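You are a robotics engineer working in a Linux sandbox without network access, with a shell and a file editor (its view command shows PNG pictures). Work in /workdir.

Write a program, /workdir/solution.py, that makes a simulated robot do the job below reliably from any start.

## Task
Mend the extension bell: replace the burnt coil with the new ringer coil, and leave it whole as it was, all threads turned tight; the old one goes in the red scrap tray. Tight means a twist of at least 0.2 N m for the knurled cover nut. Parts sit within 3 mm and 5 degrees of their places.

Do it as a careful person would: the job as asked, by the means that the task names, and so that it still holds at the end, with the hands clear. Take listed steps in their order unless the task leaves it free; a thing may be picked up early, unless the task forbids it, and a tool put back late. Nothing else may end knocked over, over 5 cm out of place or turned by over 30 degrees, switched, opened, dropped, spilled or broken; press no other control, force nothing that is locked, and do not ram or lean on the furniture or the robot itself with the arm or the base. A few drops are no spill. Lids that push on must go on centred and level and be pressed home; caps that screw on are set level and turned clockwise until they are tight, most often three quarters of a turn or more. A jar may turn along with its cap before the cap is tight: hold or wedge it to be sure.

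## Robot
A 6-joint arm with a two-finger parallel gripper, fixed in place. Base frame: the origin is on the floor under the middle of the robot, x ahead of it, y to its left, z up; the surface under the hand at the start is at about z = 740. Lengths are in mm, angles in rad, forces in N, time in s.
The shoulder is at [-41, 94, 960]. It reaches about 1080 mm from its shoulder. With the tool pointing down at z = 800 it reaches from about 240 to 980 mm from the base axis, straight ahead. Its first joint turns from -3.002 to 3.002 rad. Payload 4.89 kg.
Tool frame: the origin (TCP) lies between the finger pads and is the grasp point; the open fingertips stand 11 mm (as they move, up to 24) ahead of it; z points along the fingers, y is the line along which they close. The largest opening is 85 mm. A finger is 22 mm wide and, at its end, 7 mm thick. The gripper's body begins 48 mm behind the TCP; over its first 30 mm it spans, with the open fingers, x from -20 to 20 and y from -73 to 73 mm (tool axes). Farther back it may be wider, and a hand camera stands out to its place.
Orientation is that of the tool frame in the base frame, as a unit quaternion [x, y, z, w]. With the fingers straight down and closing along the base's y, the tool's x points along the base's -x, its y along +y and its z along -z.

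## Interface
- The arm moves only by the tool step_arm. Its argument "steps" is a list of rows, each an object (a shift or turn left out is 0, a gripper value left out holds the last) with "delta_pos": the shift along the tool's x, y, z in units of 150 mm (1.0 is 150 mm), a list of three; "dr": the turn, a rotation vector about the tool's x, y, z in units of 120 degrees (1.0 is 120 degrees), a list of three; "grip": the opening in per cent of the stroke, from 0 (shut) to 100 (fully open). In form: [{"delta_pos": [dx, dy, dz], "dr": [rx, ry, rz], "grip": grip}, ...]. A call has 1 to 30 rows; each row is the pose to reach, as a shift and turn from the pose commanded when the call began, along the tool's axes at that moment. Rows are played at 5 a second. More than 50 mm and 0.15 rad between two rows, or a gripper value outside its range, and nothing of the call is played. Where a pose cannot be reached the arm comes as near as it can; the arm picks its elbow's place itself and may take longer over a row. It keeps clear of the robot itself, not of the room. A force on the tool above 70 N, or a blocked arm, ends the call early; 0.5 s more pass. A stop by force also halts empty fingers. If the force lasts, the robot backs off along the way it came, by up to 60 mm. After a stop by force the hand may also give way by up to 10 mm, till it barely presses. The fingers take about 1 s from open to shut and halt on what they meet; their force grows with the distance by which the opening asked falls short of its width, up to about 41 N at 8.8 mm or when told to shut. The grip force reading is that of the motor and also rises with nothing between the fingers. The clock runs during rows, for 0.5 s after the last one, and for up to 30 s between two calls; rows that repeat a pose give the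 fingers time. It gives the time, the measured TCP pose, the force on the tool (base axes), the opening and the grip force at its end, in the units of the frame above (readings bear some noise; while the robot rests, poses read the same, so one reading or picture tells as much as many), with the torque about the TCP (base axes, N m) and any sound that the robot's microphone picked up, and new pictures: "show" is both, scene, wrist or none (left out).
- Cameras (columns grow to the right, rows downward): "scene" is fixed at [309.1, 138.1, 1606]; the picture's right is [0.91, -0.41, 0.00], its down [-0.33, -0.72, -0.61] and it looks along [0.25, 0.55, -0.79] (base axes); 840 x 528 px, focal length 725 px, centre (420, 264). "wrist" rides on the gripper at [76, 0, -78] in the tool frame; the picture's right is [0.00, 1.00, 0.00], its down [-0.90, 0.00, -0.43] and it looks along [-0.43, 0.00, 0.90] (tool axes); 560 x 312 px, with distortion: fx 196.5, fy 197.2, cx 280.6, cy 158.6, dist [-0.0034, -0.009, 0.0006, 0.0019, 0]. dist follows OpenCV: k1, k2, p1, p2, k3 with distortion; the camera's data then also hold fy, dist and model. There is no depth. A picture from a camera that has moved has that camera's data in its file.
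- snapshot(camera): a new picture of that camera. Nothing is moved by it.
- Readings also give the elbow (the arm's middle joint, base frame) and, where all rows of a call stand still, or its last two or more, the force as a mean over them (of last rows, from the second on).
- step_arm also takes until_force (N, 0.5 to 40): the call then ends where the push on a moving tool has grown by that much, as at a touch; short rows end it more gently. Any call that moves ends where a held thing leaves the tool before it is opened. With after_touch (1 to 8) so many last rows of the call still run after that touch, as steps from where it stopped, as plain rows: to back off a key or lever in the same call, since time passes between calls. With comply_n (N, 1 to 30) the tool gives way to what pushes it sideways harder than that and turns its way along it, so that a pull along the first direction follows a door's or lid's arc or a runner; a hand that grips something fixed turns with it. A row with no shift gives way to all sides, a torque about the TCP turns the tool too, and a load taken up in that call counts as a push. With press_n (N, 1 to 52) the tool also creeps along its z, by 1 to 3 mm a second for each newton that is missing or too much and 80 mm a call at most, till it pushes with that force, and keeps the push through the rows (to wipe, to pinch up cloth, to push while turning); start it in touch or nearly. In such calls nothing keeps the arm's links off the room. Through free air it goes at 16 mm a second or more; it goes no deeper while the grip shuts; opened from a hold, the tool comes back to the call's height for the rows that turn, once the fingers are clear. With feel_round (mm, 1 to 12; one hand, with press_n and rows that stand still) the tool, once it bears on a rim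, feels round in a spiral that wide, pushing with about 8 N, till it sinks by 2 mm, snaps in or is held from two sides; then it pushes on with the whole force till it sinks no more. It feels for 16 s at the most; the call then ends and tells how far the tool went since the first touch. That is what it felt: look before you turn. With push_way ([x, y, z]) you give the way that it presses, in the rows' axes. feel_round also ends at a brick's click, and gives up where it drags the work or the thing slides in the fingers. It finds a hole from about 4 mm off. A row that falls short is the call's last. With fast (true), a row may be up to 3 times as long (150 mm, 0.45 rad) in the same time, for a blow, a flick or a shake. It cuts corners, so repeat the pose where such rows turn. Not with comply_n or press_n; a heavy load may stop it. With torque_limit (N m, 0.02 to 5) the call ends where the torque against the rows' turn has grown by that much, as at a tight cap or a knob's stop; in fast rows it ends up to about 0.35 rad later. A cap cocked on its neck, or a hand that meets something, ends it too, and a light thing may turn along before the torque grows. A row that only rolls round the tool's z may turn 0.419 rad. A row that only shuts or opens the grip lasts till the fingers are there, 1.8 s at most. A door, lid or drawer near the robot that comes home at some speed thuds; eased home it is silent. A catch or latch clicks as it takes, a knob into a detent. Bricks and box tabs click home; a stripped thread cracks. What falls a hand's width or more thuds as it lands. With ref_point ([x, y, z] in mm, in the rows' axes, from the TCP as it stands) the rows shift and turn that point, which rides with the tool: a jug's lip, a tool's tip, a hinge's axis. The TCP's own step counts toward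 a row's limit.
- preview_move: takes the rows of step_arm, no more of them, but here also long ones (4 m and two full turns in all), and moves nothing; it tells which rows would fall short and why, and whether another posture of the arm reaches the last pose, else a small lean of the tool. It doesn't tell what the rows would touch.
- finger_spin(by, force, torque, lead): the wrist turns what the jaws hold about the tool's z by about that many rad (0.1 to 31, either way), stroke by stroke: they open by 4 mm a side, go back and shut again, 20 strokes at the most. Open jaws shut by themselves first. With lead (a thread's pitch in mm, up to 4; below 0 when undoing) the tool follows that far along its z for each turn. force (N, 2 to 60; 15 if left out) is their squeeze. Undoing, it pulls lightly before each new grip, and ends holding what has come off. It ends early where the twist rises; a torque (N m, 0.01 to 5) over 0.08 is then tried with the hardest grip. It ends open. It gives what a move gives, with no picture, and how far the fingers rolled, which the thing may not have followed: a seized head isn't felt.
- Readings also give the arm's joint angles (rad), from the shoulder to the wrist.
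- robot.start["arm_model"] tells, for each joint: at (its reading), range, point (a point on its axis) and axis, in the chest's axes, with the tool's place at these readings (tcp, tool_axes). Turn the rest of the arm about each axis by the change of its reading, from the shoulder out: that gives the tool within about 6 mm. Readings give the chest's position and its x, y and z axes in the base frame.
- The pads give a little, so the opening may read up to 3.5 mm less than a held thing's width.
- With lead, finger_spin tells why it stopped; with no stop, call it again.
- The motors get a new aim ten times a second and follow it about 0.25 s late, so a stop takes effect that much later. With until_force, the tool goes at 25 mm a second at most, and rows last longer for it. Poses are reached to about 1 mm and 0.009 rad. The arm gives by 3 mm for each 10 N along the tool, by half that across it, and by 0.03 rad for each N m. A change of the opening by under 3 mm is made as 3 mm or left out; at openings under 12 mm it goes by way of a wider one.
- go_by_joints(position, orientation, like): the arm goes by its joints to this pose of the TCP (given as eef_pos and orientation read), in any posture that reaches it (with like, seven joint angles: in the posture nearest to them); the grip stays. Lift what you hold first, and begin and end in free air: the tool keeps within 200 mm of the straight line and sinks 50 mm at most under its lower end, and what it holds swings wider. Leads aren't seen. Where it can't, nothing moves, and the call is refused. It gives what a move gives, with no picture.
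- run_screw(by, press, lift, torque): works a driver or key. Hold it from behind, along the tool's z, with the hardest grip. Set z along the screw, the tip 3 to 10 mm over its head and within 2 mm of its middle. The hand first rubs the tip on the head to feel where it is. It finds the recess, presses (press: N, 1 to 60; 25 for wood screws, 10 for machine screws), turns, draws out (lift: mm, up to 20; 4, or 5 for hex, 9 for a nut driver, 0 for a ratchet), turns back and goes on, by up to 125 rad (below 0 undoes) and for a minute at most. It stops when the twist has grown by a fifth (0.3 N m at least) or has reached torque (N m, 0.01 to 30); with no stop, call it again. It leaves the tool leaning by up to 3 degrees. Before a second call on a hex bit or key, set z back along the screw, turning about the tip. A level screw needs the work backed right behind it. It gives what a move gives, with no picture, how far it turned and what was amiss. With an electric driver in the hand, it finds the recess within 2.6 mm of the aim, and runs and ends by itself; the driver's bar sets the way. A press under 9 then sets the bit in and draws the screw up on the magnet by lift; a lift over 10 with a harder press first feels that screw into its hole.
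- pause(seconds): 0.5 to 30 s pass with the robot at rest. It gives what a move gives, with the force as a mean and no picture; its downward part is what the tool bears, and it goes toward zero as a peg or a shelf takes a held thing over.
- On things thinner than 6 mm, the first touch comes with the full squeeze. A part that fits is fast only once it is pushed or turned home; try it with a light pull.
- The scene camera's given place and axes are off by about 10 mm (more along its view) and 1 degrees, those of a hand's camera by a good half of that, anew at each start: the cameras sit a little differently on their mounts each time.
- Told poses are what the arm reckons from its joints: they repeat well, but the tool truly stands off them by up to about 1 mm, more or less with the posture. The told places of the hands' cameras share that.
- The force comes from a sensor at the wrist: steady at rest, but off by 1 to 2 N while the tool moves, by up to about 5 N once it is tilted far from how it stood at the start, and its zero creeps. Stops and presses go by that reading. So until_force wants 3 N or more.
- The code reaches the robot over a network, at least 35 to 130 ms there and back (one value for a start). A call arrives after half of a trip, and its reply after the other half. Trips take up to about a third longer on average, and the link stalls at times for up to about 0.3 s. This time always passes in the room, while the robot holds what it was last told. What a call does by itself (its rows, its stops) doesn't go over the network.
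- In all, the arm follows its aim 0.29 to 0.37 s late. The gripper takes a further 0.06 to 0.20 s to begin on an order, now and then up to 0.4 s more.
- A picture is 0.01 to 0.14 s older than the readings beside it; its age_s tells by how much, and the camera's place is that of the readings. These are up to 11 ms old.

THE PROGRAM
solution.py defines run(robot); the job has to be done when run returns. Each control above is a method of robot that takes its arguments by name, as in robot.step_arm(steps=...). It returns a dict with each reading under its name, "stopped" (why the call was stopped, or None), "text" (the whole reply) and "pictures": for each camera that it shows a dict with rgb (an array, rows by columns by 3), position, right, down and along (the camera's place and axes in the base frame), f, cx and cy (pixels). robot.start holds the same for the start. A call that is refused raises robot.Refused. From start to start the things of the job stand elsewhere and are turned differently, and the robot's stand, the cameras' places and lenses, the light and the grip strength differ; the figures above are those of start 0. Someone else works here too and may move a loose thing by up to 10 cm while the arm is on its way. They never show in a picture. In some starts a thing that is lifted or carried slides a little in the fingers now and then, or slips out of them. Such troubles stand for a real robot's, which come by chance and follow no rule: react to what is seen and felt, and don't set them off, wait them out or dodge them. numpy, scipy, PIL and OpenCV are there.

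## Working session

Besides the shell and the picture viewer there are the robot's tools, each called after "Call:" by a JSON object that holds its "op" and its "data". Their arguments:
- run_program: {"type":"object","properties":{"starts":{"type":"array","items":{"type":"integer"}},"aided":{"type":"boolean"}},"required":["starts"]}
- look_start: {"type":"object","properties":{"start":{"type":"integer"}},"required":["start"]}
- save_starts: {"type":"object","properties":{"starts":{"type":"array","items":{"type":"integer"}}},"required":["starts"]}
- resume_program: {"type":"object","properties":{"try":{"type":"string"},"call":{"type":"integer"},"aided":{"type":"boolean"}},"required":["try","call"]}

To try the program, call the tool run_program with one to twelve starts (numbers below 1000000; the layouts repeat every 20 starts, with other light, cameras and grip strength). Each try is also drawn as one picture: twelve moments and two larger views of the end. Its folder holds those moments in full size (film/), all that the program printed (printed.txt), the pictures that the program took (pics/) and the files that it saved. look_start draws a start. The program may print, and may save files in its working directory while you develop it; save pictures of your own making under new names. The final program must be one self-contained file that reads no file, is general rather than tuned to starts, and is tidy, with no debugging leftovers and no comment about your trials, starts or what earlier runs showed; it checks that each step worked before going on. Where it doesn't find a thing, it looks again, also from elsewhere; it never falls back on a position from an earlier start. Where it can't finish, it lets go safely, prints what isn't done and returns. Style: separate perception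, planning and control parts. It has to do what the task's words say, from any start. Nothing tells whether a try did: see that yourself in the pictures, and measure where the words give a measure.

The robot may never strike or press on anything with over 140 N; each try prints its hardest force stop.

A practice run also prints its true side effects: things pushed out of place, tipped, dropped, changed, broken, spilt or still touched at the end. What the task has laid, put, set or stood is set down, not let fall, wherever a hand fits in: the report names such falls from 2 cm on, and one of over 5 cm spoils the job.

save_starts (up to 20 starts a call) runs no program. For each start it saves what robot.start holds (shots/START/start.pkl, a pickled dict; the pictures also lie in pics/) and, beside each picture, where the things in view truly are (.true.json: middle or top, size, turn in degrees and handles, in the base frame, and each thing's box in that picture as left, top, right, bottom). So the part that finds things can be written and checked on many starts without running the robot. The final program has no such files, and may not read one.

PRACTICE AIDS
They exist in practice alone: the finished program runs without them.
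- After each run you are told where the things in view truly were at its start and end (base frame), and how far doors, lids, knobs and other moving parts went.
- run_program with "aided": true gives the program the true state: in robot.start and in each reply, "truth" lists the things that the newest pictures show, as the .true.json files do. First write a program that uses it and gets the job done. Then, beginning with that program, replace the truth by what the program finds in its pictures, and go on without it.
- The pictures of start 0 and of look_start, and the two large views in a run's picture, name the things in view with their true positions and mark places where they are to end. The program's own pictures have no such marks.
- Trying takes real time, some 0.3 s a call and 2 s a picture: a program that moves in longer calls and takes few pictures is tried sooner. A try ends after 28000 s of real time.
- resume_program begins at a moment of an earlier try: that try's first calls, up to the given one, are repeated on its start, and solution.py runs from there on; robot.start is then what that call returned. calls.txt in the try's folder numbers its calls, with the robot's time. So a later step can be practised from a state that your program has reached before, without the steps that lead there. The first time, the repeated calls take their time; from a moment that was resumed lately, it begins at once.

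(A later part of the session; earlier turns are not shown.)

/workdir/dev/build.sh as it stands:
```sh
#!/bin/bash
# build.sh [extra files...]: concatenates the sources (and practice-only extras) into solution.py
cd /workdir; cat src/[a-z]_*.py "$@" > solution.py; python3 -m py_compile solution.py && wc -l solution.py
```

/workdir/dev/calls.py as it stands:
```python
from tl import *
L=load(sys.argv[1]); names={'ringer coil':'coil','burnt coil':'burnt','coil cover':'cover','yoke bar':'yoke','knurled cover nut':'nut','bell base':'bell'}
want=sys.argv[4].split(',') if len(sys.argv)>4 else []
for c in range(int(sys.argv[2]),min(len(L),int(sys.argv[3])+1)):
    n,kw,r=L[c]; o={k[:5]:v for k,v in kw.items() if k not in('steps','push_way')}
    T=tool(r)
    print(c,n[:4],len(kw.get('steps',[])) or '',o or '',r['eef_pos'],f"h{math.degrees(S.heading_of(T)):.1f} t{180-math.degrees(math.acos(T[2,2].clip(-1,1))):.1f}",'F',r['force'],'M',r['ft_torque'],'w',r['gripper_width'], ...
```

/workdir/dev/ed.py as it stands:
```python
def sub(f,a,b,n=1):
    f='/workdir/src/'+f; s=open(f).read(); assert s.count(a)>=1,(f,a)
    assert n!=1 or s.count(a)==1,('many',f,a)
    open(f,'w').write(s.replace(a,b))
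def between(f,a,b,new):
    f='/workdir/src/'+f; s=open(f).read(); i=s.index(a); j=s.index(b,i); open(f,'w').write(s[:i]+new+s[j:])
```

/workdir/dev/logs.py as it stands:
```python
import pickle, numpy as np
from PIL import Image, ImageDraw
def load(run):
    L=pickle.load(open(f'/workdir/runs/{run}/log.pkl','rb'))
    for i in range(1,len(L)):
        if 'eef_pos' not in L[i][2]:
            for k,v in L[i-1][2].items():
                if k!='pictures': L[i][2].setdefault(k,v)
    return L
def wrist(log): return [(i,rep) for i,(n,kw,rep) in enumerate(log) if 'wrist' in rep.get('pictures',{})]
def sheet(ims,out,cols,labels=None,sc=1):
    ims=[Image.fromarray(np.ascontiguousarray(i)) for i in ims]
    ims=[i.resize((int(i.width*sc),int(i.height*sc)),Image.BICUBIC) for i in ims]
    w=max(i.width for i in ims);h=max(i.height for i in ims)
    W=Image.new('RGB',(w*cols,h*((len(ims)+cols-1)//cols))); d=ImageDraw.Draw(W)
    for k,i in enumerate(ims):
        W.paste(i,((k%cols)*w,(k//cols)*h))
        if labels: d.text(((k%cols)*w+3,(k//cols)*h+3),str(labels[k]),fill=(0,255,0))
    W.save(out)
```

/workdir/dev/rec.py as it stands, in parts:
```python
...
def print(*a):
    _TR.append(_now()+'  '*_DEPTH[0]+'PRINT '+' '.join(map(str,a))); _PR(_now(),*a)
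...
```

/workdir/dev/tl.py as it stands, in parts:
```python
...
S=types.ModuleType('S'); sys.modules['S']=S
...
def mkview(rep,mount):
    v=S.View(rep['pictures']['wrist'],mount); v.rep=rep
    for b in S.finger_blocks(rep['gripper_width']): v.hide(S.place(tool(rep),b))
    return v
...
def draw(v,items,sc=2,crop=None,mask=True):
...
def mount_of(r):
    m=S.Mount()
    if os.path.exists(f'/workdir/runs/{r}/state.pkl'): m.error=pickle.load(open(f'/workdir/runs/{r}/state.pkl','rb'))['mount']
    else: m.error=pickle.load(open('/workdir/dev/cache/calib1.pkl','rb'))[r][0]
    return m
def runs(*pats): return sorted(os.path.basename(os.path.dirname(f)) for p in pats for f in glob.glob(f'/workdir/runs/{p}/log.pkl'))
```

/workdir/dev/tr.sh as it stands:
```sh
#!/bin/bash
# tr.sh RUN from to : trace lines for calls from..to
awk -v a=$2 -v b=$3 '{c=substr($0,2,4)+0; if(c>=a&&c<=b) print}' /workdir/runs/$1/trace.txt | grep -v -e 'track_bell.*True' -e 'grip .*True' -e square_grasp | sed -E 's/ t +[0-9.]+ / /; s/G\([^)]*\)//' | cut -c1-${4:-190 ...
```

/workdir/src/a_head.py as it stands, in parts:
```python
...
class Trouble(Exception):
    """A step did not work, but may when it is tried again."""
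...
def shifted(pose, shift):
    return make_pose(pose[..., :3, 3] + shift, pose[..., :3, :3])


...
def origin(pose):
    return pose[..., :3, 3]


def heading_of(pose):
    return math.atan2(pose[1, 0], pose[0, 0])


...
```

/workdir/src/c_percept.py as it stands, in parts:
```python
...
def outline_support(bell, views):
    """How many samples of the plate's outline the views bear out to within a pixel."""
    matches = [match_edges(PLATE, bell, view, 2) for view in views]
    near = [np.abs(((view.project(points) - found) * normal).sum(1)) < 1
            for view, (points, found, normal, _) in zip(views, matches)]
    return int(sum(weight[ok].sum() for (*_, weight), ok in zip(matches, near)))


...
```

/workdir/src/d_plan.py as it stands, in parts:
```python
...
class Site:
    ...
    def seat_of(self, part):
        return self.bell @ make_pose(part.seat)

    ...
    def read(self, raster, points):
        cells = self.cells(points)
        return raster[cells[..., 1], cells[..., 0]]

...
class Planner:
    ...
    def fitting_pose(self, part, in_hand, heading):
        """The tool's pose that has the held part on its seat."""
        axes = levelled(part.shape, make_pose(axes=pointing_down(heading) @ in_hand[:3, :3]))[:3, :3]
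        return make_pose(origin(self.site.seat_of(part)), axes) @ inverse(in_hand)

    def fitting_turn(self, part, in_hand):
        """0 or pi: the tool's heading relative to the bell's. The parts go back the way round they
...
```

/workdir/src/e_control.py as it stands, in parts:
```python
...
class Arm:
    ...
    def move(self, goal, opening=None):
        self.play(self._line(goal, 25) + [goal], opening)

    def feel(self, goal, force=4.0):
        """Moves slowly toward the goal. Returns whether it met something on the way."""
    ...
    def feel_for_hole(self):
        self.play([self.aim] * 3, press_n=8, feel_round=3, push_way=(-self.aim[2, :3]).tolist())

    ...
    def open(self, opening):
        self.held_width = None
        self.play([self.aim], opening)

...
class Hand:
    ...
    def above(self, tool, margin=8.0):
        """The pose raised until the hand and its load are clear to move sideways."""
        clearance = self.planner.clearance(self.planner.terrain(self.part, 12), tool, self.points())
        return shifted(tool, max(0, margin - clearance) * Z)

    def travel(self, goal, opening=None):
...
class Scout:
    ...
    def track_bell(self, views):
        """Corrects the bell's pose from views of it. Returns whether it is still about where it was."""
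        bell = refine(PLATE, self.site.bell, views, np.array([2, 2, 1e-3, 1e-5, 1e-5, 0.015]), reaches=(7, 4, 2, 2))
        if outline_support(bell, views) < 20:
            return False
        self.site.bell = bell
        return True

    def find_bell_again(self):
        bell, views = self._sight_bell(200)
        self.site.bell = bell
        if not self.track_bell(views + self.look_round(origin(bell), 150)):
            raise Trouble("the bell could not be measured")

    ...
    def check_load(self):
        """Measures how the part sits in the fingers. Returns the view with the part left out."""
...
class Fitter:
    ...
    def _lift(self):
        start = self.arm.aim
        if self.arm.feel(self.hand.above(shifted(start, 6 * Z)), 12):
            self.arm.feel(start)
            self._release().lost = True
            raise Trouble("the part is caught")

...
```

View /workdir/runs/011_start3/film.png

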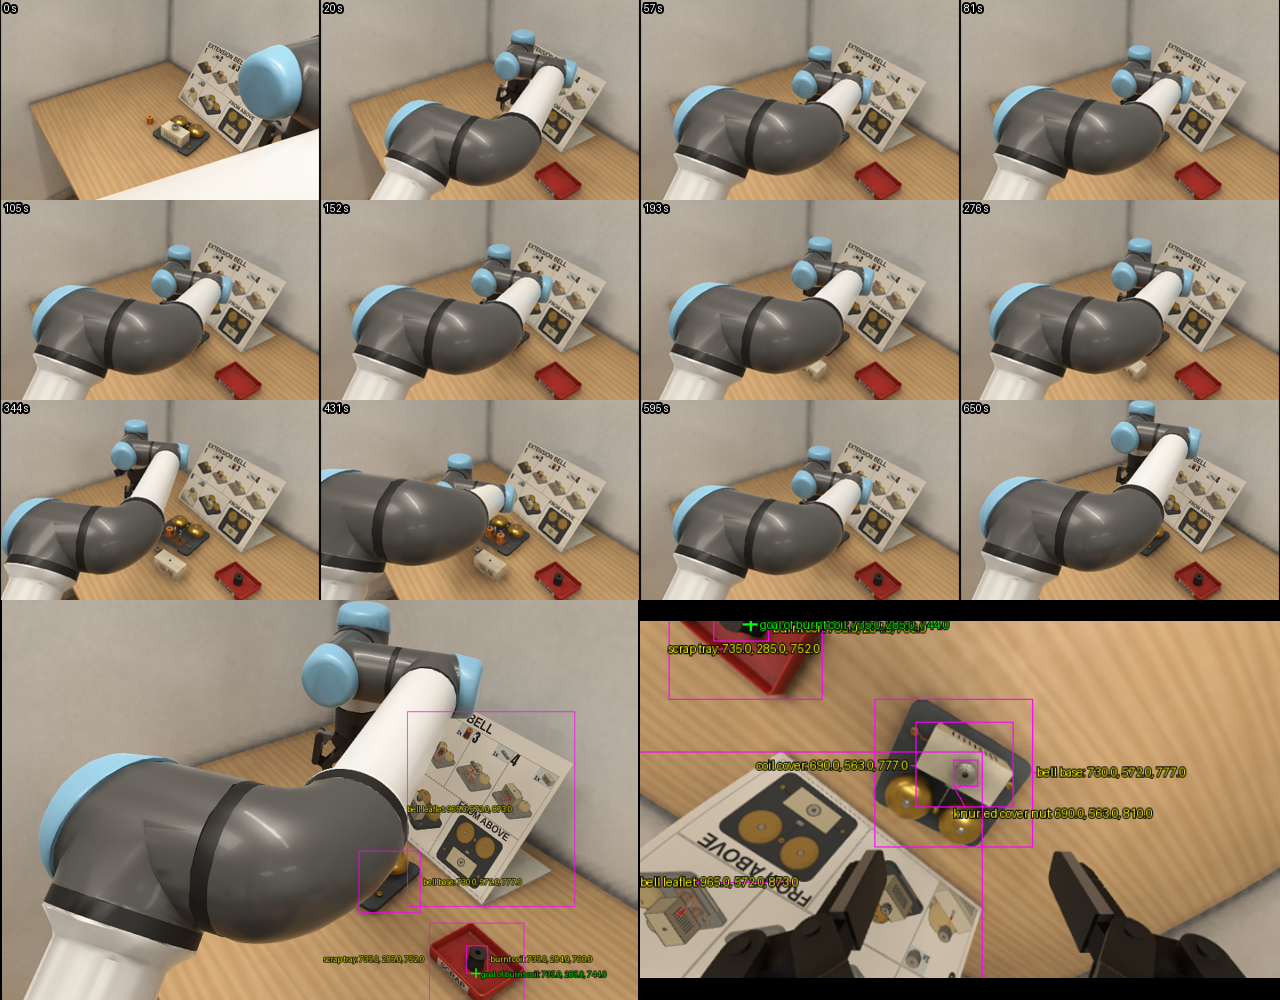

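```bash
cd /workdir/dev && bash tr.sh 011_start15 180 215 150 | head -30; python3 calls.py 011_start15 196 262 nut,bell | grep -v 'w 4[0-9]' | cut -c1-150
```

```text
c 180       locate beige102 <492.7 48.4 764.5 h-86.4 t0.0> (v180) -> (<492.7 48.3 764.5 h-86.4 t0.0>,0.73)
c 181       _lift 
c 181         feel  <492.9 48.5 797.1 h93.6 t180.0> 12 -> False
c 182   _insert  coil cover
c 182     fitting_turn  coil cover <-0.1 0.0 24.4 h-179.9 t179.7> -> 3.14
c 183     check_load  -> v184
c 184       locate beige102 <466.3 221.4 846.7 h-86.6 t0.0> (v184) -> (<466.3 221.7 846.7 h-86.5 t0.0>,0.73)
c 184       locate beige102 <466.3 221.4 846.7 h-86.6 t0.0> (v184) -> (<466.3 221.6 846.3 h-86.6 t0.2>,0.74)
c 185     feel  <466.6 220.9 796.9 h93.6 t179.7> -> True
c 186   _release  -> coil cover
c 189   _check_seated  coil cover (v189)
c 189     locate beige102 <466.5 221.2 777.5 h-86.4 t0.0> (v189) -> (<466.4 220.5 777.5 h-86.4 t0.0>,0.82)
c 189 screw_on  cover nut
c 189   take  cover nut
c 189     _pick  cover nut 
c 191       confirm  cover nut -> <382.6 199.8 748.0 h62.6 t0.0>
c 192         locate steel25 <382.9 198.9 748.0 h62.6 t0.0> (v192) -> (<382.6 199.8 748.0 h62.6 t0.0>,0.71)
c 193       feel  <382.6 199.8 766.5 h-154.9 t180.0> 5 -> False
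c 195       locate steel25 <382.6 199.8 748.0 h62.6 t0.0> (v195) -> (<382.3 200.0 748.0 h62.6 t0.0>,0.77)
c 196       _lift 
c 196         feel  <382.5 199.8 774.3 h-154.8 t179.9> 12 -> False
c 197   _insert  cover nut 6.00
c 197     fitting_turn  cover nut <-0.2 0.0 18.3 h142.7 t179.8> -> 0.00
c 198     check_load  -> v199
c 199       locate steel25 <467.1 220.9 829.6 h130.7 t0.4> (v199) -> (<466.9 221.1 829.6 h130.7 t0.4>,0.72)
c 199       locate steel25 <467.1 220.9 829.6 h130.7 t0.4> (v199) -> (<467.4 214.3 837.0 h130.7 t2.6>,0.71)
c 200     feel  <467.0 220.3 829.3 h-86.4 t179.8> -> True
c 201     feel_for_hole 
c 202     feel  <465.4 219.9 829.3 h-86.4 t179.8> -> True
c 203   _regrip  -2.85 6.00 -> 0.00
196 step 1  [382.3, 199.9, 766.3] h-154.7 t0.2 F [-0.4, -0.4, 0.7] M [0.04, -0.06, -0.02] w 25.2   
197 step 3 {'until': 12} [382.4, 199.9, 773.9] h-154.7 t0.2 F [-0.8, -0.9, -0.6] M [0.12, -0.12, -0.03] w 25.2   
198 step 11  [467.1, 220.6, 847.9] h-86.7 t0.3 F [-0.1, 0.0, -0.2] M [-0.02, -0.03, -0.02] w 25.2   
199 snap  {'camer': 'wrist'} [467.1, 220.6, 847.9] h-86.7 t0.3 F [-0.1, 0.0, -0.2] M [-0.02, -0.03, -0.02] w 25.2   [('bell', [508.0, 223.0, 777.0], -
200 step 2  [466.8, 220.1, 845.6] h-86.2 t0.4 F [-0.2, -1.3, -1.5] M [0.18, -0.06, -0.02] w 25.2   
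201 step 6 {'until': 4.0} [466.6, 220.4, 839.2] h-86.2 t0.4 F [0.2, 0.7, -1.0] M [0.09, 0.04, -0.02] w 25.2 row 4: the force on the tool changed by  
202 step 3 {'press': 8, 'feel_': 3} [465.4, 219.9, 832.7] h-86.4 t0.2 F [1.3, 16.6, 7.0] M [0.31, -0.04, -0.01] w 24.8   
203 step 2 {'until': 4.0} [465.4, 219.9, 832.7] h-86.4 t0.2 F [-0.4, 0.0, 1.6] M [0.09, -0.01, 0.0] w 24.8 row 2: the force on the tool changed by  
207 step 1  [466.6, 219.3, 834.7] h-4.9 t0.4 F [-1.3, -6.1, 1.6] M [0.04, -0.07, 0.0] w 25.6   
208 step 2  [466.6, 219.3, 834.7] h-4.9 t0.3 F [-2.3, -5.4, 3.9] M [0.04, -0.07, 0.0] w 25.6   
209 step 15 {'torqu': 0.12} [464.2, 219.1, 834.4] h-173.8 t0.4 F [-8.6, -6.7, 5.0] M [0.12, 0.19, 0.0] w 25.6   
210 step 14 {'torqu': 0.12} [466.4, 219.7, 833.8] h28.4 t0.2 F [-2.8, -3.4, 3.6] M [0.04, -0.05, 0.02] w 25.6   
216 step 1  [467.1, 219.3, 833.7] h-5.0 t0.2 F [-1.3, -6.0, 0.7] M [0.1, -0.1, -0.01] w 26.0   
217 step 2  [467.1, 219.2, 833.7] h-5.0 t0.2 F [-2.4, -5.8, 2.8] M [0.12, -0.07, -0.02] w 26.0   
218 step 15 {'torqu': 0.12} [464.1, 219.1, 833.3] h-173.8 t0.5 F [-8.5, -6.7, 7.2] M [0.07, 0.23, 0.0] w 26.0   
219 step 14 {'torqu': 0.12} [466.4, 220.1, 832.9] h28.6 t0.2 F [0.2, -3.0, 3.1] M [0.2, 0.01, 0.02] w 26.0   
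225 step 1  [467.1, 219.3, 832.5] h-5.5 t0.3 F [-0.7, -5.1, 1.6] M [-0.14, -0.01, -0.01] w 26.0   
226 step 2  [467.1, 219.3, 832.5] h-5.5 t0.3 F [-0.8, -5.2, 1.8] M [-0.13, -0.01, 0.0] w 26.0   
227 step 15 {'torqu': 0.12} [464.2, 219.3, 832.1] h-173.9 t0.3 F [-7.3, -6.7, 4.9] M [0.11, 0.41, 0.01] w 26.0   
228 step 14 {'torqu': 0.12} [466.7, 219.8, 831.6] h28.8 t0.2 F [-1.0, -2.3, 2.9] M [0.14, -0.11, 0.01] w 26.0   
234 step 1  [466.5, 219.3, 831.7] h-5.2 t0.1 F [-0.3, -5.3, 0.9] M [0.05, 0.04, -0.02] w 26.0   
235 step 2  [466.5, 219.3, 831.7] h-5.2 t0.1 F [-0.2, -5.3, 0.8] M [0.05, 0.05, -0.02] w 26.0   
236 step 15 {'torqu': 0.12} [464.5, 219.2, 831.0] h-174.0 t0.4 F [-7.9, -6.1, 4.9] M [0.09, 0.24, 0.02] w 26.0   
237 step 14 {'torqu': 0.12} [466.3, 219.6, 830.6] h28.4 t0.2 F [-3.0, -3.8, 3.3] M [0.16, -0.01, 0.01] w 25.6   
243 step 1  [467.0, 219.4, 831.0] h-5.2 t0.3 F [-0.2, -4.8, 1.2] M [0.01, 0.03, -0.02] w 25.6   
244 step 2  [467.0, 219.4, 831.0] h-5.2 t0.3 F [2.4, -6.0, 2.9] M [0.03, 0.02, -0.02] w 25.6   
245 step 15 {'torqu': 0.12} [464.4, 219.4, 830.2] h-173.9 t0.4 F [-8.0, -6.7, 4.8] M [0.12, 0.24, 0.02] w 25.2   
246 step 14 {'torqu': 0.12} [466.3, 219.9, 829.7] h28.6 t0.1 F [-1.9, -5.6, 3.1] M [0.07, -0.03, 0.01] w 25.2   
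252 step 1  [466.7, 219.2, 829.9] h-5.2 t0.3 F [-1.2, -4.4, 0.8] M [-0.12, -0.07, -0.01] w 25.2   
253 step 2  [466.7, 219.2, 829.9] h-5.2 t0.3 F [-2.1, -4.3, 3.4] M [-0.1, -0.04, 0.0] w 25.2   
254 step 15 {'torqu': 0.12} [464.2, 219.3, 829.6] h-173.9 t0.5 F [-7.1, -6.6, 4.8] M [0.3, 0.41, 0.0] w 25.2   
255 step 14 {'torqu': 0.12} [466.7, 219.7, 829.1] h28.5 t0.2 F [-2.2, -4.4, 3.2] M [0.23, 0.11, 0.0] w 25.2   
261 step 1  [467.1, 219.3, 829.4] h-4.8 t0.3 F [-0.1, -5.3, 1.1] M [-0.08, 0.04, 0.03] w 25.6   
262 step 2  [467.0, 219.3, 829.4] h-4.8 t0.3 F [0.2, -7.8, 3.4] M [0.01, 0.07, 0.04] w 25.6   
```

```bash
cd /workdir/dev && cat > e3.py <<'E'
from ed import *
between('e_control.py','    def _insert(','    def _check_seated','''    def _lower_onto_pins(self, seated, rise):
        """Lowers the held part until it stands that far above its seat. Returns whether it got there."""
        arm, site = self.arm, self.site

        def offset():
            return origin(arm.pose @ self.hand.in_hand) - origin(site.seat_of(self.hand.part))

        goal, slack = shifted(seated, (rise - 5) * Z), 3 if rise else 4.5
        arm.move(self.hand.above(seated, 5))
        arm.feel(goal)
        for _ in range(2):
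            if offset()[2] < rise + slack:
                break
            arm.feel_for_hole()
            arm.feel(shifted(arm.aim, (goal[2, 3] - arm.aim[2, 3]) * Z))
            if offset()[2] < rise + slack:
                site.bell = shifted(site.bell, offset() * (1, 1, 0))  # feeling round may drag the bell
        return offset()[2] < rise + slack

    def _insert(self, part, rise=0.0):
        """Takes the held part over its pins, lines it up by sight and lowers it onto them."""
        hand = self.hand
        half_turn = self.planner.fitting_turn(part, hand.in_hand)

        def seated():
            return self.planner.fitting_pose(part, hand.in_hand, heading_of(self.site.bell) + half_turn)

        for _ in range(3):
            hand.travel(hand.above(seated()))
            if not self.scout.track_bell([self.scout.check_load()]):
                self.scout.find_bell_again()
                continue
            if abs(hand.in_hand[0, 3]) > 10 or abs(hand.in_hand[2, 2]) < math.cos(0.25):
                raise Trouble(f"the {part.name} sits badly in the fingers")
            if self._lower_onto_pins(seated(), rise):
                return
            self._lift()
        raise Trouble(f"the {part.name} does not go on")

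''')
E
python3 e3.py && ./build.sh dev/rec.py
cat > res.py <<'E'
"""res.py PATTERN: summary of runs from logs (aided truth)"""
from tl import *
import re
for r in runs(*sys.argv[1:]):
    T=open(f'/workdir/runs/{r}/trace.txt').read()
    marks={}
    for sh,m in re.findall(r'locate (\w+) [^\n]*,([\d.]+)\)',T): marks.setdefault(sh,[]).append(float(m))
    L=load(r); F=max(np.linalg.norm(x[2]['force']) for x in L)
    print(r,'feel',T.count('feel_for_hole'),'hunt',T.count(' hunt '),'regr',T.count(' regrasp '),'Fmax %.0f'%F,{k:(min(v),round(float(np.median(v)),2)) for k,v in marks.items()})
E
python3 res.py '011*'
```

```text
1829 solution.py
011_start0 feel 0 hunt 0 regr 0 Fmax 13 {'copper28': (0.63, 0.83), 'steel25': (0.59, 0.7), 'beige102': (0.73, 0.75), 'steel80': (0.77, 0.81), 'black28': (0.71, 0.71)}
011_start1 feel 1 hunt 0 regr 0 Fmax 8 {'copper28': (0.74, 0.82), 'steel25': (0.62, 0.69), 'beige102': (0.68, 0.71), 'steel80': (0.78, 0.84), 'black28': (0.7, 0.75)}
011_start15 feel 1 hunt 0 regr 0 Fmax 18 {'copper28': (0.75, 0.79), 'steel25': (0.63, 0.71), 'beige102': (0.73, 0.75), 'steel80': (0.79, 0.84), 'black28': (0.72, 0.74)}
011_start3 feel 0 hunt 3 regr 2 Fmax 7 {'copper28': (0.71, 0.85), 'steel25': (0.62, 0.64), 'beige102': (0.7, 0.76), 'steel80': (0.78, 0.84), 'black28': (0.72, 0.76)}
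011_start5 feel 0 hunt 1 regr 0 Fmax 7 {'copper28': (0.64, 0.73), 'steel25': (0.56, 0.68), 'beige102': (0.68, 0.75), 'steel80': (0.03, 0.83), 'black28': (0.62, 0.7)}
011_start6 feel 0 hunt 0 regr 0 Fmax 8 {'copper28': (0.66, 0.84), 'steel25': (0.61, 0.69), 'beige102': (0.76, 0.79), 'steel80': (0.77, 0.83), 'black28': (0.69, 0.72)}
011_start7 feel 0 hunt 0 regr 0 Fmax 8 {'copper28': (0.64, 0.84), 'steel25': (0.59, 0.65), 'beige102': (0.67, 0.72), 'steel80': (0.73, 0.8), 'black28': (0.65, 0.73)}
```

Call:
{"op": "run_program", "data": {"starts": [29,30,32,33,34,36,37,38,39,22,24,28], "aided": true}}

```text
start 29: the program ran to its end; ended at 521 s after 300 calls; force stops 0; side effects: none; picture: runs/012_start29/film.png
truly, at the start (base frame, mm): bell base middle [586.0, 609.0, 777.0], turned -113.0 degrees; ringer coil middle [572.0, 460.0, 756.0], turned -11.0 degrees; coil cover middle [548.0, 625.0, 777.0], turned -113.0 degrees; knurled cover nut middle [548.0, 625.0, 810.0], turned -113.0 degrees; red scrap tray top [635.0, 335.0, 744.0], turned -93.0 degrees
truly, at the end (base frame, mm): bell base middle [586.0, 609.0, 777.0], turned -113.0 degrees; coil cover middle [548.0, 625.0, 777.0], turned -113.0 degrees; knurled cover nut middle [548.0, 625.0, 810.0], turned -138.0 degrees; burnt coil middle [636.0, 333.0, 760.0], turned -113.0 degrees; red scrap tray top [635.0, 335.0, 744.0], turned -93.0 degrees; bell leaflet middle [865.0, 545.0, 873.0], turned -96.0 degrees; scrap tray middle [635.0, 335.0, 752.0], turned -93.0 degrees
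c 179 t 300.0  Trouble: it slipped out of the fingers.
c 299 t 516.2  The nut is tight at 0.46 N m.
c 299 t 516.2  The bell is mended.

start 30: the program ran to its end; ended at 1056 s after 595 calls; force stops 0; side effects: none; picture: runs/012_start30/film.png
truly, at the start (base frame, mm): bell base middle [670.0, 525.0, 777.0], turned -106.0 degrees; ringer coil middle [705.0, 704.0, 756.0], turned -13.0 degrees; coil cover middle [630.0, 536.0, 777.0], turned -106.0 degrees; knurled cover nut middle [630.0, 536.0, 810.0], turned -106.0 degrees; red scrap tray top [735.0, 285.0, 744.0], turned -93.0 degrees
truly, at the end (base frame, mm): bell base middle [670.0, 525.0, 777.0], turned -106.0 degrees; ringer coil middle [638.0, 562.0, 772.0], turned -106.0 degrees; ringer coil middle [675.0, 741.0, 754.0], turned 155.0 degrees; yoke bar middle [494.0, 480.0, 744.0], turned -106.0 degrees; coil cover middle [514.0, 640.0, 764.0], turned -106.0 degrees; knurled cover nut middle [545.0, 549.0, 748.0], turned 180.0 degrees; burnt coil middle [735.0, 284.0, 760.0], turned -106.0 degrees; red scrap tray top [735.0, 285.0, 744.0], turned -93.0 degrees; bell leaflet middle [908.0, 595.0, 873.0], turned -84.0 degrees
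c 202 t 381.6  Trouble: the new coil could not be righted.
c 258 t 473.2  Trouble: the new coil could not be righted.
c 314 t 566.8  Trouble: the new coil could not be righted.
c 370 t 661.1  Trouble: the new coil could not be righted.
c 426 t 756.6  Trouble: the new coil could not be righted.
c 482 t 852.3  Trouble: the new coil could not be righted.
c 538 t 947.0  Trouble: the new coil could not be righted.
c 594 t1053.0  Trouble: the new coil could not be righted.
c 594 t1053.0  Stopped: a step failed time after time. Not done: fit the new coil, fit the yoke, fit the cover, screw the nut tight.

start 32: the program ran to its end; ended at 468 s after 276 calls; force stops 0; side effects: none; picture: runs/012_start32/film.png
truly, at the start (base frame, mm): bell base middle [446.0, 492.0, 777.0], turned -51.0 degrees; ringer coil middle [675.0, 474.0, 756.0], turned 72.0 degrees; coil cover middle [414.0, 467.0, 777.0], turned -51.0 degrees; knurled cover nut middle [414.0, 467.0, 810.0], turned -51.0 degrees; red scrap tray top [635.0, 235.0, 744.0], turned -93.0 degrees; scrap tray middle [635.0, 235.0, 752.0], turned -93.0 degrees; case cover middle [585.0, -30.0, 778.0], turned -88.0 degrees
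truly, at the end (base frame, mm): bell base middle [446.0, 492.0, 777.0], turned -51.0 degrees; coil cover middle [414.0, 467.0, 777.0], turned -50.0 degrees; knurled cover nut middle [414.0, 466.0, 810.0], turned -76.0 degrees; burnt coil middle [635.0, 232.0, 760.0], turned -50.0 degrees; red scrap tray top [635.0, 235.0, 744.0], turned -93.0 degrees; scrap tray middle [635.0, 235.0, 752.0], turned -93.0 degrees
c 275 t 463.3  The nut is tight at 0.42 N m.
c 275 t 463.3  The bell is mended.

start 33: the program ran to its end; ended at 520 s after 290 calls; force stops 0; side effects: none; picture: runs/012_start33/film.png
truly, at the start (base frame, mm): bell base middle [567.0, 620.0, 777.0], turned -44.0 degrees; ringer coil middle [570.0, 811.0, 756.0], turned -107.0 degrees; coil cover middle [538.0, 591.0, 777.0], turned -44.0 degrees; knurled cover nut middle [538.0, 591.0, 810.0], turned -44.0 degrees; red scrap tray top [735.0, 335.0, 744.0], turned -93.0 degrees; case cover middle [685.0, 70.0, 778.0], turned -88.0 degrees
truly, at the end (base frame, mm): bell base middle [567.0, 620.0, 777.0], turned -44.0 degrees; coil cover middle [539.0, 590.0, 777.0], turned -44.0 degrees; knurled cover nut middle [538.0, 590.0, 810.0], turned 140.0 degrees; burnt coil middle [731.0, 336.0, 760.0], turned -44.0 degrees; red scrap tray top [735.0, 335.0, 744.0], turned -93.0 degrees; scrap tray middle [735.0, 335.0, 752.0], turned -93.0 degrees; bell leaflet middle [926.0, 526.0, 873.0], turned -92.0 degrees
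c 289 t 515.8  The nut is tight at 0.35 N m.
c 289 t 515.8  The bell is mended.

start 34: the program ran to its end; ended at 503 s after 276 calls; force stops 0; side effects: none; picture: runs/012_start34/film.png
truly, at the start (base frame, mm): bell base middle [521.0, 458.0, 777.0], turned -125.0 degrees; ringer coil middle [362.0, 663.0, 756.0], turned -30.0 degrees; coil cover middle [487.0, 482.0, 777.0], turned -125.0 degrees; knurled cover nut middle [487.0, 482.0, 810.0], turned -125.0 degrees; red scrap tray top [635.0, 235.0, 744.0], turned -93.0 degrees
truly, at the end (base frame, mm): bell base middle [521.0, 458.0, 777.0], turned -125.0 degrees; coil cover middle [486.0, 482.0, 777.0], turned -125.0 degrees; knurled cover nut middle [487.0, 482.0, 810.0], turned -134.0 degrees; burnt coil middle [634.0, 235.0, 760.0], turned -125.0 degrees; red scrap tray top [635.0, 235.0, 744.0], turned -93.0 degrees; bell leaflet middle [805.0, 545.0, 873.0], turned -75.0 degrees; scrap tray middle [635.0, 235.0, 752.0], turned -93.0 degrees
c 275 t 498.3  The nut is tight at 0.38 N m.
c 275 t 498.3  The bell is mended.

start 36: the program ran to its end; ended at 506 s after 282 calls; force stops 0; side effects: none; picture: runs/012_start36/film.png
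truly, at the start (base frame, mm): bell base middle [567.0, 500.0, 777.0], turned -130.0 degrees; ringer coil middle [669.0, 704.0, 756.0], turned -23.0 degrees; coil cover middle [535.0, 526.0, 777.0], turned -130.0 degrees; knurled cover nut middle [535.0, 526.0, 810.0], turned -130.0 degrees; red scrap tray top [635.0, 285.0, 744.0], turned -93.0 degrees; scrap tray middle [635.0, 285.0, 752.0], turned -93.0 degrees; case cover middle [585.0, 20.0, 778.0], turned -88.0 degrees
truly, at the end (base frame, mm): bell base middle [567.0, 500.0, 777.0], turned -130.0 degrees; coil cover middle [535.0, 526.0, 777.0], turned -130.0 degrees; knurled cover nut middle [535.0, 526.0, 810.0], turned -153.0 degrees; burnt coil middle [635.0, 288.0, 760.0], turned -130.0 degrees; red scrap tray top [635.0, 285.0, 744.0], turned -93.0 degrees; scrap tray middle [635.0, 285.0, 752.0], turned -93.0 degrees; bell leaflet middle [848.0, 613.0, 873.0], turned -82.0 degrees
c 281 t 501.0  The nut is tight at 0.39 N m.
c 281 t 501.0  The bell is mended.

start 37: the program ran to its end; ended at 482 s after 278 calls; force stops 0; side effects: none; picture: runs/012_start37/film.png
truly, at the start (base frame, mm): bell base middle [420.0, 705.0, 777.0], turned -81.0 degrees; ringer coil middle [555.0, 622.0, 756.0], turned 39.0 degrees; coil cover middle [379.0, 699.0, 777.0], turned -81.0 degrees; knurled cover nut middle [379.0, 699.0, 810.0], turned -81.0 degrees; red scrap tray top [635.0, 435.0, 744.0], turned -93.0 degrees; case cover middle [585.0, 170.0, 778.0], turned -88.0 degrees; scrap tray middle [635.0, 435.0, 752.0], turned -93.0 degrees
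truly, at the end (base frame, mm): bell base middle [420.0, 705.0, 777.0], turned -81.0 degrees; coil cover middle [379.0, 698.0, 777.0], turned -80.0 degrees; knurled cover nut middle [379.0, 698.0, 810.0], turned -109.0 degrees; burnt coil middle [636.0, 434.0, 760.0], turned -81.0 degrees; red scrap tray top [635.0, 435.0, 744.0], turned -93.0 degrees; scrap tray middle [635.0, 435.0, 752.0], turned -93.0 degrees
c 277 t 477.6  The nut is tight at 0.41 N m.
c 277 t 477.6  The bell is mended.

start 38: the program ran to its end; ended at 476 s after 276 calls; force stops 0; side effects: none; picture: runs/012_start38/film.png
truly, at the start (base frame, mm): bell base middle [630.0, -29.0, 777.0], turned -48.0 degrees; ringer coil middle [641.0, 202.0, 756.0], turned -1.0 degrees; coil cover middle [600.0, -56.0, 777.0], turned -48.0 degrees; knurled cover nut middle [600.0, -56.0, 810.0], turned -48.0 degrees; red scrap tray top [685.0, -315.0, 744.0], turned -93.0 degrees; bell leaflet middle [879.0, 39.0, 873.0], turned -93.0 degrees
truly, at the end (base frame, mm): bell base middle [630.0, -29.0, 777.0], turned -48.0 degrees; coil cover middle [599.0, -56.0, 777.0], turned -48.0 degrees; knurled cover nut middle [600.0, -56.0, 810.0], turned 105.0 degrees; burnt coil middle [683.0, -314.0, 760.0], turned -49.0 degrees; red scrap tray top [685.0, -315.0, 744.0], turned -93.0 degrees; bell leaflet middle [879.0, 39.0, 873.0], turned -93.0 degrees; scrap tray middle [685.0, -315.0, 752.0], turned -93.0 degrees
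c 275 t 471.7  The nut is tight at 0.42 N m.
c 275 t 471.7  The bell is mended.

start 39: the program ran to its end; ended at 495 s after 289 calls; force stops 0; side effects: none; picture: runs/012_start39/film.png
truly, at the start (base frame, mm): bell base middle [509.0, -278.0, 777.0], turned -38.0 degrees; ringer coil middle [615.0, -15.0, 756.0], turned -2.0 degrees; coil cover middle [484.0, -311.0, 777.0], turned -38.0 degrees; knurled cover nut middle [484.0, -311.0, 810.0], turned -38.0 degrees; red scrap tray top [785.0, -415.0, 744.0], turned -93.0 degrees
truly, at the end (base frame, mm): bell base middle [509.0, -278.0, 777.0], turned -38.0 degrees; coil cover middle [484.0, -311.0, 777.0], turned -39.0 degrees; knurled cover nut middle [484.0, -311.0, 810.0], turned -93.0 degrees; burnt coil middle [785.0, -414.0, 760.0], turned -38.0 degrees; red scrap tray top [785.0, -415.0, 744.0], turned -93.0 degrees; scrap tray middle [785.0, -415.0, 752.0], turned -93.0 degrees
c 145 t 242.2  Trouble: the new coil is not where it was.
c 288 t 490.2  The nut is tight at 0.37 N m.
c 288 t 490.2  The bell is mended.

start 22: the program ran to its end; ended at 189 s after 116 calls; force stops 0; side effects: bell nut on the floor; picture: runs/012_start22/film.png
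truly, at the start (base frame, mm): bell base middle [488.0, 512.0, 777.0], turned -89.0 degrees; ringer coil middle [504.0, 668.0, 756.0], turned 22.0 degrees; coil cover middle [447.0, 512.0, 777.0], turned -89.0 degrees; knurled cover nut middle [447.0, 512.0, 810.0], turned -89.0 degrees; red scrap tray top [635.0, 335.0, 744.0], turned -93.0 degrees
truly, at the end (base frame, mm): bell base middle [488.0, 512.0, 777.0], turned -89.0 degrees; ringer coil middle [504.0, 668.0, 756.0], turned 22.0 degrees; coil cover middle [447.0, 512.0, 777.0], turned -89.0 degrees; red scrap tray top [635.0, 335.0, 744.0], turned -93.0 degrees; scrap tray middle [635.0, 335.0, 752.0], turned -93.0 degrees; bell leaflet middle [830.0, 669.0, 873.0], turned -75.0 degrees; case cover middle [585.0, 70.0, 778.0], turned -88.0 degrees
c  96 t 152.3  Trouble: it slipped out of the fingers.
c 109 t 175.1  Trouble: there is no way to take the cover nut where it lies.
c 110 t 177.1  Trouble: there is no way to take the cover nut where it lies.
c 111 t 178.5  Trouble: there is no way to take the cover nut where it lies.
c 112 t 180.0  Trouble: there is no way to take the cover nut where it lies.
c 113 t 181.4  Trouble: there is no way to take the cover nut where it lies.
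c 114 t 182.8  Trouble: there is no way to take the cover nut where it lies.
c 115 t 184.3  Trouble: there is no way to take the cover nut where it lies.
c 115 t 184.3  Stopped: a step failed time after time. Not done: take off the nut, take off the cover, take off the yoke, scrap the burnt coil, fit the new coil, fit the yoke, fit the cover, screw the nut tight.

start 24: the program ran to its end; ended at 415 s after 233 calls; force stops 0; side effects: none; picture: runs/012_start24/film.png
truly, at the start (base frame, mm): bell base middle [714.0, 485.0, 777.0], turned -75.0 degrees; ringer coil middle [652.0, 706.0, 756.0], turned 83.0 degrees; coil cover middle [675.0, 474.0, 777.0], turned -75.0 degrees; knurled cover nut middle [674.0, 474.0, 810.0], turned -75.0 degrees; red scrap tray top [735.0, 285.0, 744.0], turned -93.0 degrees; case cover middle [685.0, 20.0, 778.0], turned -88.0 degrees; scrap tray middle [735.0, 285.0, 752.0], turned -93.0 degrees; distribution case middle [680.0, -235.0, 789.0], turned -90.0 degrees
truly, at the end (base frame, mm): bell base middle [714.0, 485.0, 777.0], turned -75.0 degrees; ringer coil middle [667.0, 500.0, 772.0], turned -75.0 degrees; ringer coil middle [652.0, 706.0, 756.0], turned 83.0 degrees; yoke bar middle [540.0, 530.0, 744.0], turned -75.0 degrees; coil cover middle [580.0, 361.0, 764.0], turned -75.0 degrees; knurled cover nut middle [589.0, 459.0, 748.0], turned -142.0 degrees; burnt coil middle [682.0, 448.0, 772.0], turned -75.0 degrees; red scrap tray top [735.0, 285.0, 744.0], turned -93.0 degrees; bell leaflet middle [946.0, 486.0, 873.0], turned -91.0 degrees; scrap tray middle [735.0, 285.0, 752.0], turned -93.0 degrees
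c 141 t 239.8  Trouble: the bell has been moved.
c 154 t 264.2  Trouble: the bell has been moved.
c 167 t 288.6  Trouble: the bell has been moved.
c 180 t 313.0  Trouble: the bell has been moved.
c 193 t 337.2  Trouble: the bell has been moved.
c 206 t 361.4  Trouble: the bell has been moved.
c 219 t 385.9  Trouble: the bell has been moved.
c 232 t 410.4  Trouble: the bell has been moved.
c 232 t 410.4  Stopped: a step failed time after time. Not done: scrap the burnt coil, fit the new coil, fit the yoke, fit the cover, screw the nut tight.

start 28: the program ran to its end; ended at 489 s after 274 calls; force stops 0; side effects: none; picture: runs/012_start28/film.png
truly, at the start (base frame, mm): bell base middle [423.0, -702.0, 777.0], turned -178.0 degrees; ringer coil middle [248.0, -598.0, 756.0], turned -92.0 degrees; coil cover middle [422.0, -661.0, 777.0], turned -178.0 degrees; knurled cover nut middle [422.0, -661.0, 810.0], turned -178.0 degrees; red scrap tray top [185.0, -685.0, 744.0], turned 177.0 degrees
truly, at the end (base frame, mm): bell base middle [423.0, -702.0, 777.0], turned -178.0 degrees; coil cover middle [422.0, -661.0, 777.0], turned -178.0 degrees; knurled cover nut middle [422.0, -661.0, 810.0], turned 156.0 degrees; burnt coil middle [184.0, -686.0, 760.0], turned -178.0 degrees; red scrap tray top [185.0, -685.0, 744.0], turned 177.0 degrees; bell leaflet middle [377.0, -908.0, 873.0], turned 177.0 degrees; scrap tray middle [185.0, -685.0, 752.0], turned 177.0 degrees
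c 273 t 484.3  The nut is tight at 0.39 N m.
c 273 t 484.3  The bell is mended.
```

```bash
cd /workdir/dev && bash tr.sh 012_start22 76 110 170 | head -40; python3 calls.py 012_start22 90 110 nut | cut -c1-190
```

```text
c  82         _comes_up  -> False
c  84         _regrip  2.85 5.90 -> -0.02
c  93         _comes_up  -> True
c  94       _lift 
c  94         feel  <446.8 512.3 848.8 h24.2 t179.9> 12 -> False
c  95   park  !! Slipped it slipped out of the fingers
c  95     _set_down  <362.4 507.6 766.8 h24.3 t180.0> 0.00 !! Slipped it slipped out of the fingers
c  96 PRINT Trouble: it slipped out of the fingers.
c  96 recover 
c  97 take_off  cover nut !! Trouble there is no way to take the cover nut where it lies
c  97   take  cover nut !! Trouble there is no way to take the cover nut where it lies
c  97     hunt  cover nut
c 103       seek steel25 (v99,v101,v103) -> (<441.2 466.7 793.9 h-1.3 t84.2>,0.52)
c 109       seek steel25 (v105,v107,v109) -> (<436.4 470.8 797.4 h7.4 t100.7>,0.50)
c 109       settled steel25 <436.4 470.8 797.4 h7.4 t100.7> (v105,v107,v109) 802.00 -> <436.4 470.8 797.4 h7.4 t100.7>
c 109       right_way_up steel25 <436.4 470.8 797.4 h7.4 t100.7> (v105,v107,v109,v99,v101,v103) -> <436.4 470.8 797.4 h7.4 t79.3>
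c 109     regrasp  cover nut !! Trouble there is no way to take the cover nut where it lies
c 109 PRINT Trouble: there is no way to take the cover nut where it lies.
c 109 recover 
c 110 take_off  cover nut !! Trouble there is no way to take the cover nut where it lies
c 110   take  cover nut !! Trouble there is no way to take the cover nut where it lies
c 110     regrasp  cover nut !! Trouble there is no way to take the cover nut where it lies
c 110 PRINT Trouble: there is no way to take the cover nut where it lies.
c 110 recover 
90 step 1  [447.3, 512.1, 834.7] h57.5 t0.1 F [1.4, -1.8, 0.0] M [0.0, -0.18, -0.02] w 26.0   
91 step 7  [446.5, 512.0, 834.9] h-149.9 t0.2 F [2.1, -1.7, -0.3] M [-0.12, -0.04, -0.02] w 26.0   
92 step 7  [446.7, 512.2, 835.0] h2.6 t0.3 F [1.9, -1.9, 0.1] M [-0.05, -0.07, -0.02] w 26.0   
93 step 1  [446.7, 512.0, 835.0] h24.5 t0.3 F [2.8, -0.5, 0.0] M [-0.09, -0.12, 0.0] w 26.0   
94 step 2  [446.6, 512.2, 837.3] h24.5 t0.3 F [1.7, -0.7, -1.4] M [-0.14, -0.12, -0.02] w 26.0   
95 step 4 {'until': 12} [446.3, 512.2, 849.0] h24.4 t0.3 F [-0.3, 0.4, -0.9] M [-0.06, -0.03, -0.02] w 26.0   
96 step 6  [368.4, 507.7, 824.1] h24.2 t0.2 F [0.1, 0.1, -0.2] M [0.0, 0.01, 0.0] w 0.0 row 5: the held thing left the tool; th  
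97 step 3  [368.2, 507.7, 854.1] h24.2 t0.2 F [-0.9, -0.4, -0.4] M [0.05, -0.13, -0.02] w 0.0   
98 step 6  [368.0, 507.7, 895.1] h-6.8 t0.0 F [-0.6, 0.0, -0.3] M [0.0, -0.08, -0.02] w 84.7   
99 snap  {'camer': 'wrist'} [368.0, 507.7, 895.1] h-6.8 t0.0 F [-0.6, 0.0, -0.3] M [0.0, -0.08, -0.02] w 84.7   [('nut', [-621.0, 347.0, 13.0], -170.0, 90)]
100 step 17  [368.0, 507.7, 895.1] h-121.2 t0.3 F [-0.3, 0.1, 0.1] M [-0.01, -0.05, -0.01] w 84.7   
101 snap  {'camer': 'wrist'} [368.0, 507.7, 895.1] h-121.2 t0.3 F [-0.3, 0.1, 0.1] M [-0.01, -0.05, -0.01] w 84.7   [('nut', [-812.0, 314.0, 13.0], 10.0, 90)]
102 step 17  [368.8, 508.4, 895.1] h124.3 t0.1 F [-0.5, 0.2, 0.0] M [-0.03, -0.06, -0.02] w 84.7   
103 snap  {'camer': 'wrist'} [368.8, 508.4, 895.1] h124.3 t0.1 F [-0.5, 0.2, 0.0] M [-0.03, -0.06, -0.02] w 84.7   [('nut', [-812.0, 314.0, 13.0], 10.0, 90)]
104 step 4  [427.9, 493.4, 874.3] h116.4 t0.1 F [-1.0, 0.7, 0.0] M [-0.1, -0.14, -0.01] w 84.7   
105 snap  {'camer': 'wrist'} [427.9, 493.4, 874.3] h116.4 t0.1 F [-1.0, 0.7, 0.0] M [-0.1, -0.14, -0.01] w 84.7   [('nut', [-812.0, 314.0, 13.0], 10.0, 90)]
106 step 17  [422.8, 443.6, 873.7] h-129.3 t0.3 F [0.2, 0.0, -0.5] M [0.0, 0.05, -0.03] w 84.7   
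107 snap  {'camer': 'wrist'} [422.8, 443.6, 873.7] h-129.3 t0.3 F [0.2, 0.0, -0.5] M [0.0, 0.05, -0.03] w 84.7   [('nut', [-812.0, 314.0, 13.0], 10.0, 90)]
108 step 17  [470.0, 459.1, 873.5] h-14.7 t0.0 F [0.2, 0.9, -0.1] M [-0.15, 0.03, -0.01] w 84.7   
109 snap  {'camer': 'wrist'} [470.0, 459.1, 873.5] h-14.7 t0.0 F [0.2, 0.9, -0.1] M [-0.15, 0.03, -0.01] w 84.7   [('nut', [-812.0, 314.0, 13.0], 10.0, 90)]
110 step 3  [470.2, 459.0, 903.5] h-14.7 t0.1 F [-0.6, -0.1, 0.0] M [0.02, -0.08, -0.02] w 84.7   
```

```bash
cd /workdir/dev && bash tr.sh 012_start30 138 202 170 | grep -v -e 'locate' -e feel -e _lift -e _release| head -50; python3 calls.py 012_start30 140 204 coil | grep snap | cut -c1-230 | sed -E 's/F \[.*w [0-9.]+//' | head -14
```

```text
c 140   check_load  -> v141
c 141   seek_pattern tray (v141) [734.82 285.32 740.  ] 30 -> (<734.3 282.6 740.0 h87.3 t0.0>,0.91)
c 141   _set_down  <734.7 283.1 779.3 h-143.8 t180.0> 4.00
c 145   confirm  burnt coil -> <734.9 283.1 760.0 h-106.4 t0.0>
c 146 fit  new coil !! Trouble the new coil could not be righted
c 146   take  new coil !! Trouble the new coil could not be righted
c 146     regrasp  new coil -> (,<668.5 724.4 764.3 h67.5 t125.0>,[ 0.82  0.   -0.57]) [214.0s]
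c 146     _pick  new coil 
c 147       confirm  new coil -> <704.9 703.8 756.0 h0.0 t0.0>
c 153     _set_down  <668.5 724.4 764.3 h67.5 t125.0>
c 157     regrasp  new coil -> (,<672.5 734.2 771.3 h-113.0 t168.0>,[-0.21  0.   -0.98]) [4.2s]
c 157     _pick  new coil 
c 159       confirm  new coil -> <679.2 735.9 754.2 h156.5 t90.0>
c 165     _set_down  <672.5 734.2 771.3 h-113.0 t168.0>
c 169     regrasp  new coil -> (,<672.4 734.3 771.3 h-113.5 t168.0>,[-0.21 -0.   -0.98]) [3.2s]
c 169     _pick  new coil 
c 170       confirm  new coil -> <670.6 741.7 754.2 h157.4 t90.0>
c 176     _set_down  <672.4 734.3 771.3 h-113.5 t168.0>
c 180     regrasp  new coil -> (,<672.4 734.3 771.3 h-113.6 t168.0>,[-0.21 -0.   -0.98]) [3.3s]
c 180     _pick  new coil 
c 181       confirm  new coil -> <671.8 740.9 754.2 h156.7 t90.0>
c 187     _set_down  <672.4 734.3 771.3 h-113.6 t168.0>
c 191     regrasp  new coil -> (,<672.5 734.3 771.3 h-113.3 t168.0>,[-0.21  0.   -0.98]) [3.2s]
c 191     _pick  new coil 
c 192       confirm  new coil -> <676.7 738.5 754.2 h156.9 t90.0>
c 198     _set_down  <672.5 734.3 771.3 h-113.3 t168.0>
c 202 PRINT Trouble: the new coil could not be righted.
c 202 recover 
141 snap  {'camer': 'wrist'} [734.9, 284.9, 787.5] h-143.8 t0.4    [('coil', [638.0, 562.0, 772.0], -106.0, 0), ('coil', [705.0, 704.0, 756.0], -13.0, 0)]
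146 snap  {'camer': 'wrist'} [734.9, 283.3, 824.8] h-143.6 t0.2    [('coil', [638.0, 562.0, 772.0], -106.0, 0), ('coil', [705.0, 704.0, 756.0], -13.0, 0)]
148 snap  {'camer': 'wrist'} [676.2, 681.7, 808.2] h-142.8 t34.8    [('coil', [705.0, 704.0, 756.0], -13.0, 0)]
151 snap  {'camer': 'wrist'} [697.6, 698.0, 771.7] h-142.3 t34.8    [('coil', [705.0, 704.0, 756.0], -13.0, 0)]
160 snap  {'camer': 'wrist'} [669.4, 724.9, 815.3] h-113.2 t12.2    [('coil', [680.0, 736.0, 754.0], 157.0, 90)]
163 snap  {'camer': 'wrist'} [676.4, 730.8, 771.2] h-113.3 t12.2    [('coil', [680.0, 736.0, 754.0], 157.0, 90)]
171 snap  {'camer': 'wrist'} [669.0, 725.8, 815.0] h-113.3 t11.9    [('coil', [671.0, 742.0, 754.0], 157.0, 90)]
174 snap  {'camer': 'wrist'} [668.7, 735.8, 771.1] h-112.8 t12.1    [('coil', [671.0, 742.0, 754.0], 157.0, 90)]
182 snap  {'camer': 'wrist'} [669.5, 726.1, 815.1] h-113.4 t12.0    [('coil', [672.0, 741.0, 754.0], 156.0, 90)]
185 snap  {'camer': 'wrist'} [669.4, 736.0, 771.4] h-113.4 t12.0    [('coil', [672.0, 741.0, 754.0], 156.0, 90)]
193 snap  {'camer': 'wrist'} [668.6, 726.5, 815.3] h-113.4 t12.0    [('coil', [677.0, 739.0, 754.0], 157.0, 90)]
196 snap  {'camer': 'wrist'} [674.5, 733.7, 771.2] h-113.4 t12.0    [('coil', [677.0, 739.0, 754.0], 157.0, 90)]
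```

```bash
cd /workdir/dev && grep -n -E 'c +(12[0-9]|13[0-9]|14[01]) ' ../runs/012_start24/trace.txt | cut -c1-170 | head -24
```

```text
74:c 120 t 201.0       feel  <539.4 529.6 758.5 h-74.7 t180.0> -> True
75:c 121 t 203.1       _release  -> yoke bar
76:c 123 t 205.8 tell_coils_apart  -> burnt coil
77:c 129 t 216.7   track_bell  (v125,v127,v129) -> True
78:c 129 t 216.7 scrap  burnt coil !! Trouble the bell has been moved
79:c 129 t 216.7   take  burnt coil !! Trouble the bell has been moved
80:c 129 t 216.7     square_grasp  burnt coil -> G(w28 o44 c0.00 <0.0 -0.0 19.3 h-37.5 t180.0> up[-0. -0. -1.])
81:c 129 t 216.7     _pick  burnt coil G(w28 o44 c0.00 <0.0 -0.0 19.3 h-37.5 t180.0> up[-0. -0. -1.]) !! Trouble the bell has been moved
82:c 131 t 223.2       confirm  burnt coil !! Trouble the bell has been moved
83:c 132 t 223.2         track_bell  (v132) -> False
84:c 132 t 223.2         find_bell_again 
85:c 135 t 226.6           seek_pattern bell (v135) [714.45 484.88 740.  ] 300 -> (<716.7 484.2 740.0 h-78.7 t0.0>,1.00)
86:c 141 t 239.8           track_bell  (v135,v137,v139,v141) -> True
87:c 141 t 239.8 PRINT Trouble: the bell has been moved.
88:c 141 t 239.8 recover 
```

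```bash
cd /workdir/dev && python3 - <<'E'
from tl import *
ims=[];lab=[]
for r,cs in (('012_start24',[132]),('012_start22',[99,103,107])):
    L=load(r); st=pickle.load(open(f'/workdir/runs/{r}/state.pkl','rb')); m=mount_of(r)
    for c in cs:
        v=mkview(L[c][2],m); its=[(S.PLATE,st['bell'],(0,255,0))]
        if r.endswith('22'): its+=[(S.NUT,f[1],(255,0,255)) for f in st['found'] if c in f[3]]
        ims.append(draw(v,its,1)); lab.append(f"{r} {c} {S.outline_support(st['bell'],[v])}")
sheet(ims,'/workdir/pics/v.png',2,lab)
E
```

```text
(no output)
```

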